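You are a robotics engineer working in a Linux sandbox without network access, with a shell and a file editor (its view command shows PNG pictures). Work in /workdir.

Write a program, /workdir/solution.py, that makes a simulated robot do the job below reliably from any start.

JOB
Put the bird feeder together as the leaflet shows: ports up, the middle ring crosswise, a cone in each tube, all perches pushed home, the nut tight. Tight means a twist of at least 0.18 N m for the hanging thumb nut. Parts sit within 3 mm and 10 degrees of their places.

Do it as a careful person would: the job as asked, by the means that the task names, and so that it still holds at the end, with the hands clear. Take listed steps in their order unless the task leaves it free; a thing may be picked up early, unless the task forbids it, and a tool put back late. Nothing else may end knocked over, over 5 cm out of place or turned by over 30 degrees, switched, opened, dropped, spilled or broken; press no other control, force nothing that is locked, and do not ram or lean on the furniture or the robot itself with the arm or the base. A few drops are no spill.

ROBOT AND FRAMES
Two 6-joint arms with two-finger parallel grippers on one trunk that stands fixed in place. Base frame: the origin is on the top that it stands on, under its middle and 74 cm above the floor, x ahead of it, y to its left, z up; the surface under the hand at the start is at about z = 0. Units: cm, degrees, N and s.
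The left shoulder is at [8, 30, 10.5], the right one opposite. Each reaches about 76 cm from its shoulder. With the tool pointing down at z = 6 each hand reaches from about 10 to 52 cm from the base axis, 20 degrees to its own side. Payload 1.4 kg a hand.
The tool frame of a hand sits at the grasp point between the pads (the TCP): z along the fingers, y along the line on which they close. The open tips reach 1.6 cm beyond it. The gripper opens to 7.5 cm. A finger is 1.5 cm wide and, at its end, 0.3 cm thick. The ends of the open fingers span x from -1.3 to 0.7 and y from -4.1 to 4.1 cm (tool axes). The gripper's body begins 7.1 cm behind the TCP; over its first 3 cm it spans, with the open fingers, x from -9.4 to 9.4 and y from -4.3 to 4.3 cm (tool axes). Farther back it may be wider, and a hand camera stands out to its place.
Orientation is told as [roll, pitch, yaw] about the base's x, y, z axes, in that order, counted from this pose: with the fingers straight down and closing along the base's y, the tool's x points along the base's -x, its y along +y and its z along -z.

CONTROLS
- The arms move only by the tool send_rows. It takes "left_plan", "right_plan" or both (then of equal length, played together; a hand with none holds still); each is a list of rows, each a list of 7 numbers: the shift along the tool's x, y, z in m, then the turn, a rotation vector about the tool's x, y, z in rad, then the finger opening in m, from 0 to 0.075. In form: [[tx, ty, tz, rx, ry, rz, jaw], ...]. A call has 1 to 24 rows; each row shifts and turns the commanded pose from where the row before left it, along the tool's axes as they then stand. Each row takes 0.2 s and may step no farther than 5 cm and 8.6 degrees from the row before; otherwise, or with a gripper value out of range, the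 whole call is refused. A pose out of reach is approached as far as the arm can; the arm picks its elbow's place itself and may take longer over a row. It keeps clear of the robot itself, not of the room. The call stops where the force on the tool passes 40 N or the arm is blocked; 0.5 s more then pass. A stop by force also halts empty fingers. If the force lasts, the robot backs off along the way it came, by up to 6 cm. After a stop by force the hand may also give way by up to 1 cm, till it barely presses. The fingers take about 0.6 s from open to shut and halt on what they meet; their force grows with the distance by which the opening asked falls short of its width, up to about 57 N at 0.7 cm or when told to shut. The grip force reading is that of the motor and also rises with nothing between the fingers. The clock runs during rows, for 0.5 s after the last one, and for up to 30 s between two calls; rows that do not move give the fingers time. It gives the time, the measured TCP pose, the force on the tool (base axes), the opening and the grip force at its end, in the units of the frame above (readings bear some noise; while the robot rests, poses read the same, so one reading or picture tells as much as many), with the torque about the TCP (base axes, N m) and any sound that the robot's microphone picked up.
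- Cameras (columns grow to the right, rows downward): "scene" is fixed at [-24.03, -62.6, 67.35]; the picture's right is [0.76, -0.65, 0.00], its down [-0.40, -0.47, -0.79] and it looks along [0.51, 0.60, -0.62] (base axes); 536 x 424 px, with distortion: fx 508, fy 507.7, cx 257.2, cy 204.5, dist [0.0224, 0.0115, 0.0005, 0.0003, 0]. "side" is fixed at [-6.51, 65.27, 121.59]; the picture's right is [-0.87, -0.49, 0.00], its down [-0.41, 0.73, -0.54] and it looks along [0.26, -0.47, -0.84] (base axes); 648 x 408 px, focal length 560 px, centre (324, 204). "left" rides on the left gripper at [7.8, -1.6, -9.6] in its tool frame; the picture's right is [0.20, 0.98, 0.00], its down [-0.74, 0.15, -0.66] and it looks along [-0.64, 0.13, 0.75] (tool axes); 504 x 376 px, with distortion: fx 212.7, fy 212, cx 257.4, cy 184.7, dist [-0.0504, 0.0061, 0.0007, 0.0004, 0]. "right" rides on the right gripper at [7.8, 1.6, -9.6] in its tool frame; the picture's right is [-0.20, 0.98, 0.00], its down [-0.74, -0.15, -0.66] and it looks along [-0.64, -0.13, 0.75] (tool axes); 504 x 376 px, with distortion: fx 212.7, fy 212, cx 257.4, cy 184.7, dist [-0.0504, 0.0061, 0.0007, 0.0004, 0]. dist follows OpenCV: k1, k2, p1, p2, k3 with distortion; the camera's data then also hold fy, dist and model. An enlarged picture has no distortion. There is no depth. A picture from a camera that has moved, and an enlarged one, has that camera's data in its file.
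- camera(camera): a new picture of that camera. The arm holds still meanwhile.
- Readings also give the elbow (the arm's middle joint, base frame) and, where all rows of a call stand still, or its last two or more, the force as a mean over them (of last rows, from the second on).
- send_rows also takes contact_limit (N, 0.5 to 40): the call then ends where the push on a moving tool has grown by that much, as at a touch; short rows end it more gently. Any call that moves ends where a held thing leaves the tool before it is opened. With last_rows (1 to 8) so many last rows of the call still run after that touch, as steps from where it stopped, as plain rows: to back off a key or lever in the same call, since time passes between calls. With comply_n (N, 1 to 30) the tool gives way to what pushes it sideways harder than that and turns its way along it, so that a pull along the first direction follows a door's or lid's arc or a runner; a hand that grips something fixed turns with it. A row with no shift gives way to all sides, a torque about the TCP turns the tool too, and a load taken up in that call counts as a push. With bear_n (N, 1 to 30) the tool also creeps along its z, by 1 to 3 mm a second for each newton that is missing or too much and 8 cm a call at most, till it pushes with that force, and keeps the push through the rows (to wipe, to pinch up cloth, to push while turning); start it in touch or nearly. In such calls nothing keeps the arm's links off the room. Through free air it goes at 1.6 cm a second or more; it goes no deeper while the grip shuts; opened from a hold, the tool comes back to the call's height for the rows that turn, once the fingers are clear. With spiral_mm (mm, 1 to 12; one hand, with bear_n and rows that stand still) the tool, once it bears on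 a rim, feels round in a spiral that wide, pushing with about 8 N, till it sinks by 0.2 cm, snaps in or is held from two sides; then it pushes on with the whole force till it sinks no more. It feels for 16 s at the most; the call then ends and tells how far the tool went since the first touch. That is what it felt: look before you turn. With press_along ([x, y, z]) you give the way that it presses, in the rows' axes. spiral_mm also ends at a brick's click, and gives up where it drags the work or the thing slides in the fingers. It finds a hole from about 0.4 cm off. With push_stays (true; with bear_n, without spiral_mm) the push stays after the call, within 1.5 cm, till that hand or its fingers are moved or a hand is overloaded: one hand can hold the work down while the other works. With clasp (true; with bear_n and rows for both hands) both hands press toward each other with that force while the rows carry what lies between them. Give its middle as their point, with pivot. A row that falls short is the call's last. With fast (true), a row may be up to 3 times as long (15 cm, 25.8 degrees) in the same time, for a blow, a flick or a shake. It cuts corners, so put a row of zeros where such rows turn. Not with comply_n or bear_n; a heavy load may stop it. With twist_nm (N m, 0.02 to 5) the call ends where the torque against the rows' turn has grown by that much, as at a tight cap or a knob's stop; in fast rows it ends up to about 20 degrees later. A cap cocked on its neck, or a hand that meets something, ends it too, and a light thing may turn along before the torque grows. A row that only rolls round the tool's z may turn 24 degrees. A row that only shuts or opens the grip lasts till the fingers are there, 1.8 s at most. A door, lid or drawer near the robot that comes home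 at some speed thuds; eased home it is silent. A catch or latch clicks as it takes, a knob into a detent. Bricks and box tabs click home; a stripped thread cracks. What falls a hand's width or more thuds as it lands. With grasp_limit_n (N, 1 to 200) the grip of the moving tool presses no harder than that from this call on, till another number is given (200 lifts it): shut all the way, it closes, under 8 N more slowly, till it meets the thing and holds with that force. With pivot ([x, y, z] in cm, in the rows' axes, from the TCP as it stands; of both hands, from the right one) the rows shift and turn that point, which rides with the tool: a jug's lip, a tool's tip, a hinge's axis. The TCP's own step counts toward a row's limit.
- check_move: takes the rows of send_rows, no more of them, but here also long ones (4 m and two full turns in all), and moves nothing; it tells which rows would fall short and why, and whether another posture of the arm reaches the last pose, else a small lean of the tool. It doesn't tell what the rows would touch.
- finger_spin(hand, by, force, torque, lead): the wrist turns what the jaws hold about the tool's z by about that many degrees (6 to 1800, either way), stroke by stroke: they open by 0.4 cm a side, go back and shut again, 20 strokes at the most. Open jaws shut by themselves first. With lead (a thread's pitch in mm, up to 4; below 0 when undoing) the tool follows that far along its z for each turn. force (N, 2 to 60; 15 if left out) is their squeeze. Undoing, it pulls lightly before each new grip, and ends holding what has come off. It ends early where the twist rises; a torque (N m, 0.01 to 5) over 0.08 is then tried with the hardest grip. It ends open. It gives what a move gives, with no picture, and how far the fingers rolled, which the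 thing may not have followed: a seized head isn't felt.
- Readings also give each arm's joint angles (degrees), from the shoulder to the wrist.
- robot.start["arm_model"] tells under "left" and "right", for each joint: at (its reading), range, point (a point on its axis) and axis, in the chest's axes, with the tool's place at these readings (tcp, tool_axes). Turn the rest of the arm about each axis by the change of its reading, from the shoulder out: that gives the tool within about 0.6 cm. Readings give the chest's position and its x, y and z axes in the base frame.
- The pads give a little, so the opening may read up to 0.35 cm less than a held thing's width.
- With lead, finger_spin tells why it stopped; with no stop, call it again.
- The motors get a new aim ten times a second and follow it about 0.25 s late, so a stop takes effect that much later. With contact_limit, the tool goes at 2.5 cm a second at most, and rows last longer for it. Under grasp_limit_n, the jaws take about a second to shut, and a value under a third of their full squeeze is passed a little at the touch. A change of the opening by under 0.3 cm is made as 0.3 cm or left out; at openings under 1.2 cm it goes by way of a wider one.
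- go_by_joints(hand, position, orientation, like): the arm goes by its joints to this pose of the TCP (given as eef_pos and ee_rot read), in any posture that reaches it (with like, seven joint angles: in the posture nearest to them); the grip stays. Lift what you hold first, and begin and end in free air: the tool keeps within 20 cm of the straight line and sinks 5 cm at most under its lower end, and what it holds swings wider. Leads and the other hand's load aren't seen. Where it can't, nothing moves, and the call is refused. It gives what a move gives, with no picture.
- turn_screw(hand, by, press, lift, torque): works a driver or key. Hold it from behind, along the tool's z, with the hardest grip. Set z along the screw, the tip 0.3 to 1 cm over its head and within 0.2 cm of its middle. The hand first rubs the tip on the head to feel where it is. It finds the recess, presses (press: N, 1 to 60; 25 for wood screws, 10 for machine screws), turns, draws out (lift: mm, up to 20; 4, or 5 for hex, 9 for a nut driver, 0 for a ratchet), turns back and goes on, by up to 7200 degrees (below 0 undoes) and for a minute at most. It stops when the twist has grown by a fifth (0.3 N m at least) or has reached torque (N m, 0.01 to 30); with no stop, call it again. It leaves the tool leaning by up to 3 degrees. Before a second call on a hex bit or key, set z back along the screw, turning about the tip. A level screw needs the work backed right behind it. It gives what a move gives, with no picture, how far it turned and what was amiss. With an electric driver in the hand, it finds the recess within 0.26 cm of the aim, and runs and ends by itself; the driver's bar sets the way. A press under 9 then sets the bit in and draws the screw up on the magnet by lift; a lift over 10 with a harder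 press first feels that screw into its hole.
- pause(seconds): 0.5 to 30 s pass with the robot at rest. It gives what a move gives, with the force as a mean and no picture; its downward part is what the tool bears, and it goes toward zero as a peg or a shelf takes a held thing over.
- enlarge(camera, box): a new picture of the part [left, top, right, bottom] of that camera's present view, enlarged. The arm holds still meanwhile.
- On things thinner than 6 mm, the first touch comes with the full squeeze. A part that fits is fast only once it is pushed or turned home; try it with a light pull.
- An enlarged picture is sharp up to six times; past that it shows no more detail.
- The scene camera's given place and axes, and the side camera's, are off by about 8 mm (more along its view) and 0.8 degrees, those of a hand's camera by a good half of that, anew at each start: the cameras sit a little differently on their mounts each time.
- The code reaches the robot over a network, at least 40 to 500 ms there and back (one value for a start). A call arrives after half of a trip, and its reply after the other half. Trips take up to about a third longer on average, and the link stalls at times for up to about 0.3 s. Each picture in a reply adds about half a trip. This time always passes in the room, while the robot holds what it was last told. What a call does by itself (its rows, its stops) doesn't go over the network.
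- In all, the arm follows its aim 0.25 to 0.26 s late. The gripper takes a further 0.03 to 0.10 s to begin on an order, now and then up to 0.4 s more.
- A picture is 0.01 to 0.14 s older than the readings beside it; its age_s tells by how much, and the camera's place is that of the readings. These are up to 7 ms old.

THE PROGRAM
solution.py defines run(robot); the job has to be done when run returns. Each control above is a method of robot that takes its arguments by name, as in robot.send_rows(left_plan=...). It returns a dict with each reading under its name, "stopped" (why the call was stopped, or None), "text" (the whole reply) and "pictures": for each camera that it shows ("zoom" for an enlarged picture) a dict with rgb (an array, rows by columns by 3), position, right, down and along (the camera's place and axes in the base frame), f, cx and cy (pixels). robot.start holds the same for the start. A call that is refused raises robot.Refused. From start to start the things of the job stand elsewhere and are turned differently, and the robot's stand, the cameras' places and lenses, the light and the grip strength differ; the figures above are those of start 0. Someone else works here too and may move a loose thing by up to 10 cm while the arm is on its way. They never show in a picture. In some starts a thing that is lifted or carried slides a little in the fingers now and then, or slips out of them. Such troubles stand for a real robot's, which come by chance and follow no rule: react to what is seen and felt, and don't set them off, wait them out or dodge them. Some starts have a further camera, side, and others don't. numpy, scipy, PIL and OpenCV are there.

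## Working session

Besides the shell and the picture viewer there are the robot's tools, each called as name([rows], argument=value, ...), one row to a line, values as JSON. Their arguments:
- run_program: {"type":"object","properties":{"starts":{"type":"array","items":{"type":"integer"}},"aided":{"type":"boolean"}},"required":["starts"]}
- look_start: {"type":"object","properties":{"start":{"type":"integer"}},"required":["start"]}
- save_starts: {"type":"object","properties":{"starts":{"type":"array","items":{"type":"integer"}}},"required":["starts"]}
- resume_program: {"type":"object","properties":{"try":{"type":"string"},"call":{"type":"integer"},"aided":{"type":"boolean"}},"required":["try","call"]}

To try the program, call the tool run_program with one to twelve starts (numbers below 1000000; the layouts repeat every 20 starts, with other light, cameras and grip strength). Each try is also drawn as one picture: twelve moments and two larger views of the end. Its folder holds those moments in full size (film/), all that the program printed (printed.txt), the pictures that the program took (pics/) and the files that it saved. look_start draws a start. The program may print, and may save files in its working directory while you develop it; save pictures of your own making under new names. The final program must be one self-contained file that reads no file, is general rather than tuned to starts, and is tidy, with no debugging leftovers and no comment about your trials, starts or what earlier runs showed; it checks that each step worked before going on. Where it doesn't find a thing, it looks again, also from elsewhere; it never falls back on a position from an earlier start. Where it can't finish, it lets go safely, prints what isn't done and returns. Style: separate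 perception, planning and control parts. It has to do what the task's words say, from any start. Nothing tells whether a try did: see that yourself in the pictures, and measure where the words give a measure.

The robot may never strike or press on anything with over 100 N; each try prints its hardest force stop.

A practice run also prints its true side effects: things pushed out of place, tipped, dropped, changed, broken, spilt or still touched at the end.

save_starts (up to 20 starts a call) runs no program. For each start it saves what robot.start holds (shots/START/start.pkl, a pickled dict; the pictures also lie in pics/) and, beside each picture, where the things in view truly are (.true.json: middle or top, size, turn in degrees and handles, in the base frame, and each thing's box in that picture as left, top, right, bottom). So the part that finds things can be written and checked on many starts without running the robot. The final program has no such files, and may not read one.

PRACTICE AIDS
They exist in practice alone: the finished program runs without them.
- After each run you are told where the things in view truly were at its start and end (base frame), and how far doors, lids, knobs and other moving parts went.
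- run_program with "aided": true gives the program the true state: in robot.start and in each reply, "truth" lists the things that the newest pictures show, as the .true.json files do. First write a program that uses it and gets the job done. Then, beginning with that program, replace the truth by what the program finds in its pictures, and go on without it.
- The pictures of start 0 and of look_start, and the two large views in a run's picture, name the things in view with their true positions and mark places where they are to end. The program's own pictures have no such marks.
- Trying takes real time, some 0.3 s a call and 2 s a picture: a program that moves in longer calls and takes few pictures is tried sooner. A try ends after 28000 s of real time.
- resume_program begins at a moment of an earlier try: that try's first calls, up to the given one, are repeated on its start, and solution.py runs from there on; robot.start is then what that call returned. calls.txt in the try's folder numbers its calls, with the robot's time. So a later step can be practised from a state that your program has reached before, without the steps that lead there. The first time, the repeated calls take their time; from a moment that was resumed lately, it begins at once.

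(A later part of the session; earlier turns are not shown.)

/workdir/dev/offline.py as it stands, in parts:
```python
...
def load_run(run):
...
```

```bash
cd /workdir; cat src/00_head.py src/10_geometry.py src/20_camera.py
```

```text
"""Assembles the bird feeder with two arms. Lengths are in cm, poses are 4 x 4 matrices."""
import itertools
from dataclasses import dataclass, field

import cv2
import numpy as np
from scipy.optimize import least_squares
from scipy.spatial.distance import cdist
from scipy.spatial.transform import Rotation


# ======================================================================================
# Geometry and kinematics
# ======================================================================================

X, Y, Z = np.eye(3)
FINGERS_DOWN = np.diag([-1.0, 1.0, -1.0, 1.0])
JOINTS = [0, 1, 3, 4, 5, 6]         # the six real joints among the seven readings
HAND_WEIGHT_AT = (-4, 0, -14)
SAG_PER_CM = np.array([0, 0.01, 0.017, 0.03, 0.075, 0])
norm = np.linalg.norm


def unit(v):
    return v / np.maximum(norm(v, axis=-1, keepdims=True), 1e-12)


def rotation(vector):
    return cv2.Rodrigues(np.asarray(vector, float))[0]


def rotation_vector(matrix):
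    return Rotation.from_matrix(matrix).as_rotvec()


def make_pose(matrix=np.eye(3), position=(0, 0, 0)):
    pose = np.eye(4)
    pose[:3, :3], pose[:3, 3] = matrix, position
    return pose


def shift(vector):
    return make_pose(position=vector)


def turn(axis, degrees):
    return make_pose(rotation(np.radians(degrees) * axis))


def inverse(pose):
    return make_pose(pose[:3, :3].T, -pose[:3, :3].T @ pose[:3, 3])


def transform(pose, points):
    return np.asarray(points) @ pose[:3, :3].T + pose[:3, 3]


def nudged(pose, step):
    """The pose shifted by step[:3] and turned about its own origin by step[3:] (outer axes)."""
    return make_pose(rotation(step[3:]) @ pose[:3, :3], pose[:3, 3] + step[:3])


def difference(goal, pose):
    """The step that nudges pose to goal."""
    return np.r_[goal[:3, 3] - pose[:3, 3], rotation_vector(goal[:3, :3] @ pose[:3, :3].T)]


def orthonormal(columns):
    u, _, v = np.linalg.svd(np.transpose(columns))
    return u @ v


def heading(vector):
    return np.degrees(np.arctan2(vector[1], vector[0]))


def direction(degrees):
    return turn(Z, degrees)[:3, 0]


def wrapped(degrees, period=360):
    return (degrees + period / 2) % period - period / 2


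def angle_between(a, b):
    return np.degrees(np.arccos(np.clip(unit(a) @ unit(b), -1, 1)))


def hand_pose(position, azimuth, tilt):
    """A tool that closes level and leans from straight down toward the azimuth."""
    return shift(position) @ turn(Z, azimuth) @ turn(Y, -tilt) @ FINGERS_DOWN


class Chain:
    """Kinematics of one arm."""

    def __init__(self, model, chest):
        self.zero = np.radians(model["at"])[JOINTS]
        self.low, self.high = np.radians(model["range"])[JOINTS].T
        self.points = np.array(model["point"])[JOINTS] + chest
        self.axes = unit(np.array(model["axis"])[JOINTS])
        self.tool = make_pose(orthonormal(model["tool_axes"]), np.array(model["tcp"]) + chest)

    def links(self, q):
        """The tool's pose, a point on each joint's axis, and those axes."""
        matrix, origin = np.eye(3), np.zeros(3)
        points, axes = np.empty((2, 6, 3))
        for i, angle in enumerate(q - self.zero):
            points[i], axes[i] = matrix @ self.points[i] + origin, matrix @ self.axes[i]
            matrix = matrix @ rotation(self.axes[i] * angle)
            origin = points[i] - matrix @ self.points[i]
        return make_pose(matrix, origin) @ self.tool, points, axes

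    def forward(self, q):
        return self.links(q)[0]

    def jacobian(self, q, rider=np.eye(4)):
        """The pose of a frame that rides on the tool, and how each joint nudges it."""
        pose, points, axes = self.links(q)
        pose = pose @ rider
        return pose, np.vstack([np.cross(axes, pose[:3, 3] - points).T, axes.T])

    def sag(self, q):
        """How far the hand's weight bends each joint beyond its motor."""
        levers = -self.jacobian(q, shift(HAND_WEIGHT_AT))[1][2]
        return np.radians(SAG_PER_CM * levers)

    def solve(self, goal, seed):
        """Joint angles near the seed that give the pose, limits aside; None if there are none."""
        q, scale = np.array(seed, float), np.array([0.05, 0.05, 0.05, 1, 1, 1])
        for _ in range(25):
            pose, jacobian = self.jacobian(q)
            error, jacobian = difference(goal, pose) * scale, jacobian * scale[:, None]
            if norm(error) < 2e-5:
                return q
            step = np.linalg.solve(jacobian.T @ jacobian + 1e-4 * np.eye(6), jacobian.T @ error)
            q += step * min(1, 0.6 / np.abs(step).max())
        return None

    def margin(self, q):
        """Degrees left to the nearest joint limit."""
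        return np.degrees(min((q - self.low).min(), (self.high - q).min()))

    def reach(self, goal, margin=3):
        """Elbow-up joint angles for the pose, or None if it is out of reach."""
        radial = heading(goal[:3, 3] - 16 * goal[:3, 2] - 4 * goal[:3, 0] - self.points[0])
        tilt = np.degrees(np.arctan2(goal[:3, 2] @ direction(radial), -goal[2, 2]))
        seed = np.radians([radial * self.axes[0, 2], 20, 90, 70 - np.clip(tilt, -20, 120), 90, 0])
        q = self.solve(goal, seed)
        if q is None or self.margin(q) < margin or q[2] < np.radians(22):
            return None
        return q


# ======================================================================================
# Perception: pictures and the calibration of the arms
# ======================================================================================

class View:
    """A picture with its lens and the pose of its camera (x right, y down, z ahead)."""

    def __init__(self, picture):
        self.rgb = np.ascontiguousarray(picture["rgb"], np.uint8)
        self.size = np.array(self.rgb.shape[1::-1])
        self.focal = np.array([picture["f"], picture.get("fy", picture["f"])], float)
        self.centre = np.array([picture["cx"], picture["cy"]], float) - 0.5
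        self.lens = np.array(picture.get("dist", np.zeros(5)), float)
        axes = orthonormal([picture["right"], picture["down"], picture["along"]])
        self.pose = make_pose(axes, picture["position"])
        self.q = None                   # joint readings of the arm that carries the camera
        self.blinds = []                # (shape, pose) of the fingers when it was taken

    @property
    def eye(self):
        return self.pose[:3, 3]

    def project(self, points):
        local = (np.asarray(points) - self.eye) @ self.pose[:3, :3]
        depth = np.maximum(local[..., 2], 1e-3)
        x, y = np.clip(local[..., 0] / depth, -3, 3), np.clip(local[..., 1] / depth, -3, 3)
        k1, k2, p1, p2, k3 = self.lens
        r2 = x * x + y * y
        radial = 1 + r2 * (k1 + r2 * (k2 + r2 * k3))
        bent = [x * radial + 2 * p1 * x * y + p2 * (r2 + 2 * x * x),
                y * radial + 2 * p2 * x * y + p1 * (r2 + 2 * y * y)]
        return np.stack(bent, -1) * self.focal + self.centre

    def local_rays(self, pixels):
        bent = (np.reshape(pixels, (-1, 1, 2)) - self.centre) / self.focal
        flat = cv2.undistortPointsIter(bent, np.eye(3), self.lens, None, None, (3, 30, 1e-9))
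        return unit(np.c_[flat[:, 0], np.ones(len(flat))])

    def on_level(self, pixels, height):
        """Where the pixels' rays meet the level plane at that height."""
        rays = self.local_rays(pixels) @ self.pose[:3, :3].T
        return self.eye + rays * ((height - self.eye[2]) / np.minimum(rays[:, 2:], -1e-3))

    def shows(self, pixels, border=0):
        return np.all((pixels >= border) & (pixels <= self.size - 1 - border), axis=-1)


def find_features(view):
    """Rays (camera axes) and descriptors of the picture's features."""
    grey = cv2.cvtColor(view.rgb, cv2.COLOR_RGB2GRAY)
    points, descriptors = cv2.SIFT_create(1200, contrastThreshold=0.02).detectAndCompute(grey, None)
    if len(points) < 2:
        return np.zeros((0, 3)), np.zeros((0, 128))
    rays = view.local_rays(np.array([point.pt for point in points]) - 0.25)
    return rays, np.sqrt(descriptors / descriptors.sum(1, keepdims=True))


def match_features(first, second):
    """Pairs of rays that see the same spot of the room from two places."""
    if min(len(first[0]), len(second[0])) < 20:
        return None
    likeness = first[1] @ second[1].T
    best = likeness.argmax(1)
    gaps = np.sqrt(np.maximum(2 - 2 * np.partition(likeness, -2, axis=1)[:, -2:], 0))
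    sure = (gaps[:, 1] < 0.8 * gaps[:, 0]) & (likeness.argmax(0)[best] == np.arange(len(best)))
    sure &= norm(first[0] - second[0][best], axis=1) > 0.015       # not riding with the camera
    a, b = first[0][sure], second[0][best[sure]]
    if len(a) < 14:
        return None
    _, fits = cv2.findEssentialMat(a[:, :2] / a[:, 2:], b[:, :2] / b[:, 2:], np.eye(3),
                                   cv2.RANSAC, 0.999, 0.006, 300)
    if fits is None or fits.sum() < 12:
        return None
    return a[fits[:, 0] > 0], b[fits[:, 0] > 0]


def epipolar_system(pose_a, pose_b, rays_a, rays_b, scale):
    """Normal equations in two cameras' steps that bring matched rays to meet, and their misses."""
    a, b = rays_a @ pose_a[:3, :3].T, rays_b @ pose_b[:3, :3].T
    baseline = pose_b[:3, 3] - pose_a[:3, 3]
    across_a, across_b = np.cross(baseline, a), np.cross(baseline, b)
    size = np.sqrt(np.sum(across_a ** 2 + across_b ** 2, 1, keepdims=True))
    miss = np.sum(across_a * b, 1, keepdims=True) / size
    by_shift = np.cross(a, b) - miss / size * (np.cross(a, across_a) + np.cross(b, across_b))
    weight = 1 / np.hypot(2 * scale, 2 * miss)
    rows = np.c_[-by_shift, np.cross(across_b, a), by_shift, np.cross(b, across_a)] * weight / size
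    return rows.T @ rows, rows.T @ (miss * weight)[:, 0], miss[:, 0]


def calibrate_arms(arms, views):
    """Finds what the readings of each arm are off by, such that all its views agree.

    views holds a list of pictures for each arm. Returns, for each arm, the joints' offsets, the
    camera's pose on the tool and the shift of the arm's foot; None if the pictures don't tell.
    """
    shots = [(k, view) for k in range(len(arms)) for view in views[k]]
    features = [find_features(view) for _, view in shots]
    pairs = [(i, j, match_features(features[i], features[j]))
             for i, j in itertools.combinations(range(len(shots)), 2)]
    pairs = [(i, j, rays) for i, j, rays in pairs if rays is not None]
    if len(pairs) < len(shots):
        return None
    arm_doubt = np.r_[np.radians([2, 1, 1, 4, 4, 4]), [0.7] * 3, np.radians([0.4] * 3), [1.5] * 3]
    play = np.radians([0.1, 0.05, 0.05, 0.05, 0.1, 0.1])
    stiffness = np.r_[np.tile(arm_doubt, len(arms)), np.tile(play, len(shots))] ** -2
    values = np.zeros(len(stiffness))
    by_arm, by_shot = values[:15 * len(arms)].reshape(-1, 15), values[15 * len(arms):].reshape(-1, 6)
    for scale in np.r_[np.geomspace(0.05, 0.0015, 12), [0.0015] * 12]:
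        poses, chain_rule = [], np.zeros((len(shots), 6, len(values)))
        for i, (k, view) in enumerate(shots):
            chain, mount = arms[k].motors, nudged(arms[k].mount, by_arm[k, 6:12])
            q = view.q + by_arm[k, :6] + chain.sag(view.q) + by_shot[i]
            pose, by_joint = chain.jacobian(q, mount)
            poses.append(shift(by_arm[k, 12:]) @ pose)
            by_mount = np.kron(np.eye(2), pose[:3, :3] @ mount[:3, :3].T)
            chain_rule[i, :, 15 * k:15 * k + 15] = np.c_[by_joint, by_mount, np.eye(6, 3)]
            chain_rule[i, :, 15 * len(arms) + 6 * i:][:, :6] = by_joint
        curvature, slope, misses = np.zeros((6 * len(shots),) * 2), np.zeros(6 * len(shots)), []
        for i, j, rays in pairs:
            block, pull, miss = epipolar_system(poses[i], poses[j], *rays, scale)
            places = np.r_[6 * i:6 * i + 6, 6 * j:6 * j + 6]
            curvature[np.ix_(places, places)] += block
            slope[places] += pull
            misses.append(miss)
        chain_rule = chain_rule.reshape(-1, len(values))
        values -= np.linalg.solve(chain_rule.T @ curvature @ chain_rule + np.diag(stiffness),
                                  chain_rule.T @ slope + stiffness * values)
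    print("cal", len(pairs), np.degrees(np.median(np.abs(np.concatenate(misses)))).round(3), [(np.degrees(v[:6]).round(2), v[6:9].round(2), np.degrees(v[9:12]).round(2), v[12:].round(2)) for v in by_arm])  # DEV
    if np.median(np.abs(np.concatenate(misses))) > 0.003:
        return None
    return [(v[:6], nudged(arm.mount, v[6:12]), v[12:]) for arm, v in zip(arms, by_arm)]
```

```bash
cd /workdir; cat src/60_arm.py; cat dev/build.sh dev/devlog.py dev/cal0.py dev/offline.py dev/pics.py; cat dev/e6.py
```

```text
# ======================================================================================
# Control: one arm
# ======================================================================================

OPEN = 7.5
MAX_ROWS = 24


def eased(count):
    """Fractions of a move that start and end gently."""
    t = np.arange(1, count + 1) / count
    return t if count < 4 else 0.5 * t + 0.25 * (1 - np.cos(np.pi * t))


class Arm:
    """Moves one arm in true poses, by way of what its motors have to read for them."""

    def __init__(self, robot, name):
        start = robot.start
        self.robot, self.name = robot, name
        self.motors = Chain(start["arm_model"][name], start["chest position"])
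        self.chain = Chain(start["arm_model"][name], start["chest position"])
        self.offsets = np.zeros(6)
        self.partner = None
        self.read(start)
        self.aim = self.told            # the commanded pose, as the motors tell poses
        self.jaw = OPEN
        self.load = None
        self.mount = inverse(self.told) @ View(start["pictures"][name]).pose
        self.camera = self.mount

    def read(self, reply):
        angles = Rotation.from_euler("xyz", reply[self.name + "_ee_rot"], degrees=True)
        self.told = make_pose(angles.as_matrix(), reply[self.name + "_eef_pos"]) @ FINGERS_DOWN
        self.q_told = np.radians(reply[self.name + "_joint angles"])[JOINTS]
        self.q_told = self.joints_for(self.told)
        self.width = reply[self.name + "_gripper_width"]
        self.force = np.array(reply.get(self.name + "_mean force", reply[self.name + "_force"]))
        self.torque = np.array(reply[self.name + "_wrist_torque"])

    def joints_for(self, told):
        q = self.motors.solve(told, self.q_told)
        return self.q_told if q is None else q

    def true_joints(self, q_told):
        return q_told + self.offsets + self.motors.sag(q_told)

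    def told_for(self, q):
        return self.motors.forward(q - self.offsets - self.motors.sag(q - self.offsets))

    @property
    def q(self):
        return self.true_joints(self.q_told)

    @property
    def q_aim(self):
        return self.true_joints(self.joints_for(self.aim))

    @property
    def pose(self):
        return self.chain.forward(self.q)

    def adopt(self, offsets, camera, foot):
        self.offsets, self.camera = offsets, camera
        self.chain.low, self.chain.high = self.motors.low + offsets, self.motors.high + offsets
        self.chain.points, self.chain.tool = self.motors.points, self.motors.tool
        self.shift_foot(foot)

    def shift_foot(self, vector):
        self.chain.points = self.chain.points + vector
        self.chain.tool = shift(vector) @ self.chain.tool

    def look(self, point=None, zoom=1):
        """A picture of the hand's camera, enlarged round a point if one is given."""
        if point is None:
            reply = self.robot.camera(camera=self.name)
            view = View(reply["pictures"][self.name])
        else:
            whole = View(self.robot.start["pictures"][self.name])
            whole.pose = self.pose @ self.camera
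            half = whole.size / zoom / 2
            middle = np.clip(whole.project(point), half, whole.size - half)
            box = [int(round(edge)) for edge in (*(middle - half), *(middle + half))]
            reply = self.robot.enlarge(camera=self.name, box=box)
            view = View(reply["pictures"]["zoom"])
        view.q = self.joints_for(view.pose @ inverse(self.mount))
        view.width = self.width
        self.locate(view)
        DEV.view(self, view, reply)  # DEV
        return view

    def locate(self, view):
        view.tool = self.chain.forward(self.true_joints(view.q))
        view.pose = view.tool @ self.camera

    def row_to(self, told):
        """The row that takes the commanded pose there."""
        step = inverse(self.aim) @ told
        self.aim = told
        return [*map(float, step[:3, 3] / 100), *map(float, rotation_vector(step[:3, :3])),
                float(self.jaw) / 100]

    def send(self, rows, **options):
        """Plays the rows; returns why they were stopped, or None."""
        for first in range(0, len(rows), MAX_ROWS):
            plan = {self.name + "_plan": rows[first:first + MAX_ROWS]}
            reply = self.robot.send_rows(**plan, **options)
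            self.read(reply)
            self.partner.read(reply)
            DEV.move(self, plan, options, reply)  # DEV
            if reply["stopped"]:
                self.aim = self.told
                return reply["stopped"]
        return None

    def follow(self, path, rest=0, **options):
        """Passes through true joint angles, one to a row, and rests for some rows."""
        rows = []
        for q in path:
            start = self.aim
            step = difference(self.told_for(q), start)
            pieces = int(max(norm(step[:3]) / 4.8, norm(step[3:]) / np.radians(8.3))) + 1
            rows += [self.row_to(nudged(start, step * (k + 1) / pieces)) for k in range(pieces)]
        return self.send(rows + self.still(rest), **options)

    def still(self, rows):
        return [[0.0] * 6 + [float(self.jaw) / 100]] * rows

    def sweep(self, waypoints, speed=18, rest=0):
        """Goes by the joints through the waypoints, at about that many cm a second."""
        path, q = [], self.q_aim
        for goal in waypoints:
            way = np.abs((goal - q) * [40, 40, 35, 30, 25, 25]).max()
            path += [q + (goal - q) * t for t in eased(int(way / (0.2 * speed)) + 1)]
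            q = goal
        return self.follow(path, rest)

    def line_path(self, goal, speed):
        q = self.q_aim
        start = self.chain.forward(q)
        step, path = difference(goal, start), []
        for t in eased(int(max(norm(step[:3]), 20 * norm(step[3:])) / (0.2 * speed)) + 1):
            solved = self.chain.solve(nudged(start, step * t), q)
            q = q if solved is None else solved
            path.append(q)
        return path

    def line(self, goal, speed=8, rest=0, **options):
        """Goes straight to a pose, at about that many cm a second."""
        return self.follow(self.line_path(goal, speed), rest, **options)

    def set_jaw(self, opening, rest=1, **options):
        self.jaw = min(OPEN, opening)
        return self.send(self.still(rest), **options)

#!/bin/bash
# build.sh [experiment.py]: development build with logging
cd /workdir; cat src/*.py dev/devlog.py $@ > solution.py; python3 -m py_compile solution.py; date

import pickle as _pk, time as _time
class _Dev:
    def __init__(s): s.views=[]; s.moves=[]; s.tag=''; s.truth=None; s.calls=0; s.t0=_time.time(); s.reply=None; s.fits=[]; s.notes=[]
    def view(s,arm,view,reply):
        s.calls+=1; view.h=arm.name; view.tag=s.tag; view.call=s.calls; view.truth=reply.get('truth'); view.other=(arm.partner.pose,arm.partner.width); view.q_other=arm.partner.q_told
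        view.index=len(s.views); s.views.append(view)
    def move(s,arm,plan,options,reply):
        s.calls+=1; s.truth=reply.get('truth'); s.reply=reply
        s.moves.append(dict(call=s.calls,h=arm.name,tag=s.tag,opt=options,aim=arm.aim,told=arm.told,q=arm.q,q_aim=arm.q_aim,pose=arm.pose,d={k:v for k,v in reply.items() if k!='pictures'}))
        extra=[l for l in reply['text'].split('\n') if not l.startswith(('left_','right_','chest','time_s','left joints allow','right joints allow','stops so far'))]
        if extra: print('   [%d]'%s.calls,arm.name,' | '.join(extra)[:200])
    def save(s,job=None):
        V=[{k:v for k,v in w.__dict__.items() if k not in('blinds','lab') and not k.startswith('_')} for w in s.views]
        arms=[dict(name=a.name,offsets=a.offsets,camera=a.camera,mount=a.mount,chain=a.chain.__dict__,motors=a.motors.__dict__) for a in getattr(s,'arms',[])]
        _pk.dump(dict(views=V,moves=s.moves,arms=arms,fits=s.fits,notes=s.notes),open('log.pkl','wb')); print('real',round(_time.time()-s.t0),'cpu',round(_time.process_time()),'calls',s.calls,'pics',len(V))
DEV=_Dev()
np.set_printoptions(precision=2,suppress=True,linewidth=200)
CAL0=[[np.array(x) for x in a] for a in [[[-0.05043, 0.004, -0.0109, 0.03804, 0.00059, 0.08552], [[0.20373, -0.73424, -0.6476, 6.82618], [0.97902, 0.15103, 0.13675, -1.53235], [-0.0026, -0.66188, 0.74961, -8.22903], [0.0, 0.0, 0.0, 1.0]], [-0.3822, 0.50784, -0.34116]], [[0.03721, 0.00141, -0.00075, -0.07729, -0.05452, 0.05045], [[-0.20396, -0.73474, -0.64696, 7.6499], [0.97898, -0.15202, -0.13598, 1.65164], [0.00156, -0.6611, 0.7503, -9.78414], [0.0, 0.0, 0.0, 1.0]], [0.3822, -0.50784, 0.34116]]]]
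import glob,pickle,sys,time
def load(upto='99'):
    g={'__name__':'sol'}
    import types
    m=types.ModuleType('sol'); sys.modules['sol']=m
    for f in sorted(glob.glob('/workdir/src/*.py')):
        if f.split('/')[-1][:2]<=upto: exec(compile(open(f).read(),f,'exec'),m.__dict__)
    return {k:v for k,v in m.__dict__.items() if not k.startswith('__')}
globals().update(load())
np.set_printoptions(precision=2,suppress=True,linewidth=200)
class Obj: pass
def load_run(run):
    L=pickle.load(open(run+'/log.pkl','rb')); V=[]
    for d in L['views']:
        v=View.__new__(View); v.__dict__.update(d); v.blinds=[]; V.append(v)
    L['views']=V; A={}
    for d in L['arms']:
        a=Obj(); a.__dict__.update(d)
        for k in('chain','motors'): c=Chain.__new__(Chain); c.__dict__.update(d[k]); setattr(a,k,c)
        A[a.name]=a
    L['arms']=A
    return L
def sheet(ims,cols,out='/workdir/dev/m.png',labels=None,flip=True):
    h=max(i.shape[0] for i in ims); w=max(i.shape[1] for i in ims); W=np.zeros((h*((len(ims)+cols-1)//cols),w*cols,3),np.uint8)
    for k,i in enumerate(ims):
        W[h*(k//cols):h*(k//cols)+i.shape[0],w*(k%cols):w*(k%cols)+i.shape[1]]=i[::-1,::-1] if flip else i
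        if labels: cv2.putText(W,str(labels[k]),(w*(k%cols)+3,h*(k//cols)+13),0,.45,(255,0,0),1,cv2.LINE_AA)
    cv2.imwrite(out,W[...,::-1])
"pics.py run tag[,tag]|i,j,k|a-b [cols] [scale]: contact sheet (upright)"
from offline import *
V=load_run(glob.glob(f'/workdir/runs/{sys.argv[1]}*')[0])['views']; sel=sys.argv[2].split(','); sc=float(sys.argv[4]) if len(sys.argv)>4 else 1
def want(v):
    for s in sel:
        if s==v.tag or s==str(v.index): return True
        if '-' in s and s[0].isdigit() and int(s.split('-')[0])<=v.index<=int(s.split('-')[1]): return True
W=[v for v in V if want(v)]
sheet([cv2.resize(v.rgb,None,fx=sc,fy=sc,interpolation=cv2.INTER_AREA) for v in W],int(sys.argv[3]) if len(sys.argv)>3 else 3,labels=[f'{v.index} {v.h[0]} {v.tag} c{v.call}' for v in W])
def run(robot):
    L,R=Arm(robot,'left'),Arm(robot,'right'); L.partner,R.partner=R,L; DEV.arms=[L,R]
    L.adopt(*CAL0[0]); R.adopt(*CAL0[1])
    def go(A,p,az,tilt):
        q=A.chain.reach(hand_pose(p,az,tilt))
        if q is None: print('unreachable',A.name,p,az,tilt); return False
        A.sweep([q],rest=2); return True
    def shot(A,tag,P,size):
        DEV.tag=tag; P=np.array(P,float); loc=transform(inverse(A.pose@A.camera),P)
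        A.look(P,np.clip(376/(212*size*norm(loc)/loc[2]**2),1.3,6))
    left={'ring':([44,35.5,1.5],10),'ring2':([34,36,1.5],10),'tube':([43.6,25.5,1.9],8),'cone':([43.3,18.3,1.3],5.5)}
    for p,az,tilt in (([43,34,9],0,0),([43,22,9],0,10),([40,31,10],70,20),([41,28,10],-60,25),([40,22,9],-15,35),([38,26,11],50,40)):
        if go(L,p,az,tilt):
            DEV.tag='wide'; w=L.look()
            for t,(P,s) in left.items():
                if w.shows(w.project(np.array(P)),40): shot(L,t,P,s)
    B=np.array([29.7,-1.5,-.4])
    go(L,[30,20,16],-20,20)
    for p,az,tilt in (([27,8,10],-60,10),([22,8,20],-40,30),([27,9,30],-70,45)):
        if go(L,p,az,tilt):
            DEV.tag='wide'; w=L.look(); shot(L,'dish',B+[0,0,1.5],16)
            if p[2]>25: shot(L,'tip',B+[0,0,23],6)
    go(L,[18,12,8],-60,0)
    for w in (7.5,5,2.5,0.8):
        L.set_jaw(w,3); shot(L,'finger',transform(L.pose,[0,0,-1]),9)
    L.set_jaw(5)
    right={'roof':([39,-25,1.5],13),'nut':([39,-37.5,1.5],6),'washer':([19.5,-43,.6],5),'perch':([28.4,-25.8,1.6],8)}
    for p,az,tilt in (([41,-34,10],0,5),([38,-35,10],-60,20),([36,-32,10],50,30),([34,-34,9],-10,38),([25,-42,9],-50,0),([21,-41,9],-90,25)):
        if go(R,p,az,tilt):
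            DEV.tag='wide'; w=R.look()
            for t,(P,s) in right.items():
                if w.shows(w.project(np.array(P)),40): shot(R,t,P,s)
    go(R,[28,-25,16],10,20)
    for p,az,tilt in (([26,-11,10],60,10),([22,-10,20],40,30),([26,-10,30],60,45)):
        if go(R,p,az,tilt):
            DEV.tag='wide'; w=R.look(); shot(R,'dish',B+[0,0,1.5],16)
            if p[2]>25: shot(R,'tip',B+[0,0,23],6)
    go(R,[18,-12,8],60,0)
    for w in (0.8,2.5,5,7.5):
        R.set_jaw(w,3); shot(R,'finger',transform(R.pose,[0,0,-1]),9)
    go(R,[16,-10,20],75,35)
    for az,tilt in ((-15,0),(-15,40),(-105,0),(-15,20)):
        if go(L,[22,12,7],az,tilt): shot(R,'hand',transform(L.pose,[-3,0,-6]),24)
    DEV.save()
```

View /workdir/start0/pics/000_scene.png

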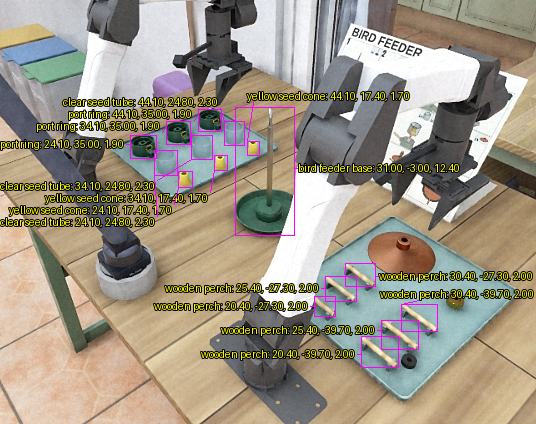

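```bash
cd /workdir/dev; python3 pics.py 008 ring,ring2 3 1; python3 -c "
from offline import *
V=load_run('/workdir/runs/008_start0')['views']
print([(v.index,v.tag,v.rgb.shape[1]) for v in V])"
```

```text
[(0, 'wide', 504), (1, 'ring', 504), (2, 'tube', 504), (3, 'cone', 504), (4, 'wide', 504), (5, 'ring', 504), (6, 'tube', 504), (7, 'cone', 504), (8, 'wide', 504), (9, 'ring', 504), (10, 'ring2', 504), (11, 'wide', 504), (12, 'tube', 504), (13, 'cone', 504), (14, 'wide', 504), (15, 'ring', 504), (16, 'tube', 504), (17, 'cone', 504), (18, 'wide', 504), (19, 'ring', 504), (20, 'ring2', 504), (21, 'tube', 504), (22, 'wide', 504), (23, 'dish', 504), (24, 'wide', 504), (25, 'dish', 504), (26, 'wide', 504), (27, 'dish', 504), (28, 'tip', 504), (29, 'finger', 504), (30, 'finger', 504), (31, 'finger', 504), (32, 'finger', 504), (33, 'wide', 504), (34, 'roof', 504), (35, 'nut', 504), (36, 'wide', 504), (37, 'nut', 504), (38, 'wide', 504), (39, 'roof', 504), (40, 'nut', 504), (41, 'wide', 504), (42, 'roof', 504), (43, 'nut', 504), (44, 'wide', 504), (45, 'nut', 504), (46, 'washer', 504), (47, 'wide', 504), (48, 'washer', 504), (49, 'wide', 504), (50, 'dish', 504), (51, 'wide', 504), (52, 'dish', 504), (53, 'wide', 504), (54, 'dish', 504), (55, 'tip', 504), (56, 'finger', 504), (57, 'finger', 504), (58, 'finger', 504), (59, 'finger', 504), (60, 'hand', 504), (61, 'hand', 504), (62, 'hand', 504), (63, 'hand', 504)]
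```

View /workdir/dev/m.png

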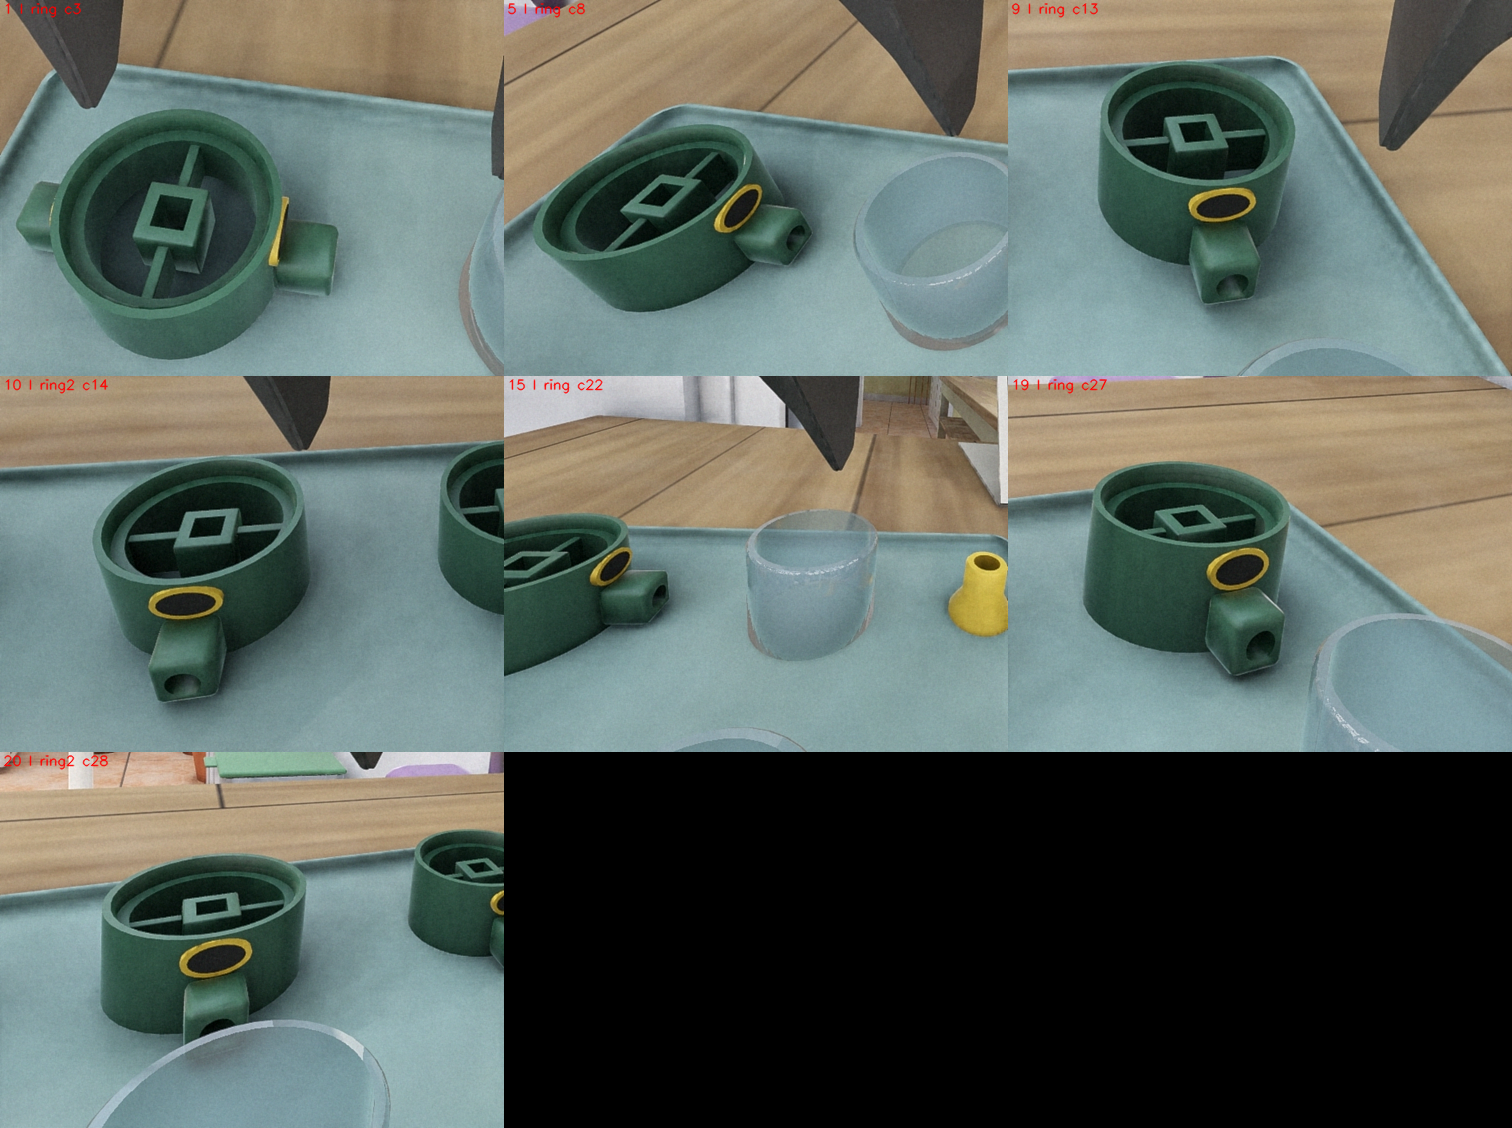

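```bash
cd /workdir/dev; python3 pics.py 008 2,6,12,3,13,17,23,50,28,55,34,42 3 1; cp m.png m2.png; python3 pics.py 008 35,37,40,43,29,30,31,32,60,61,62,63 3 1
```

```text
(no output)
```

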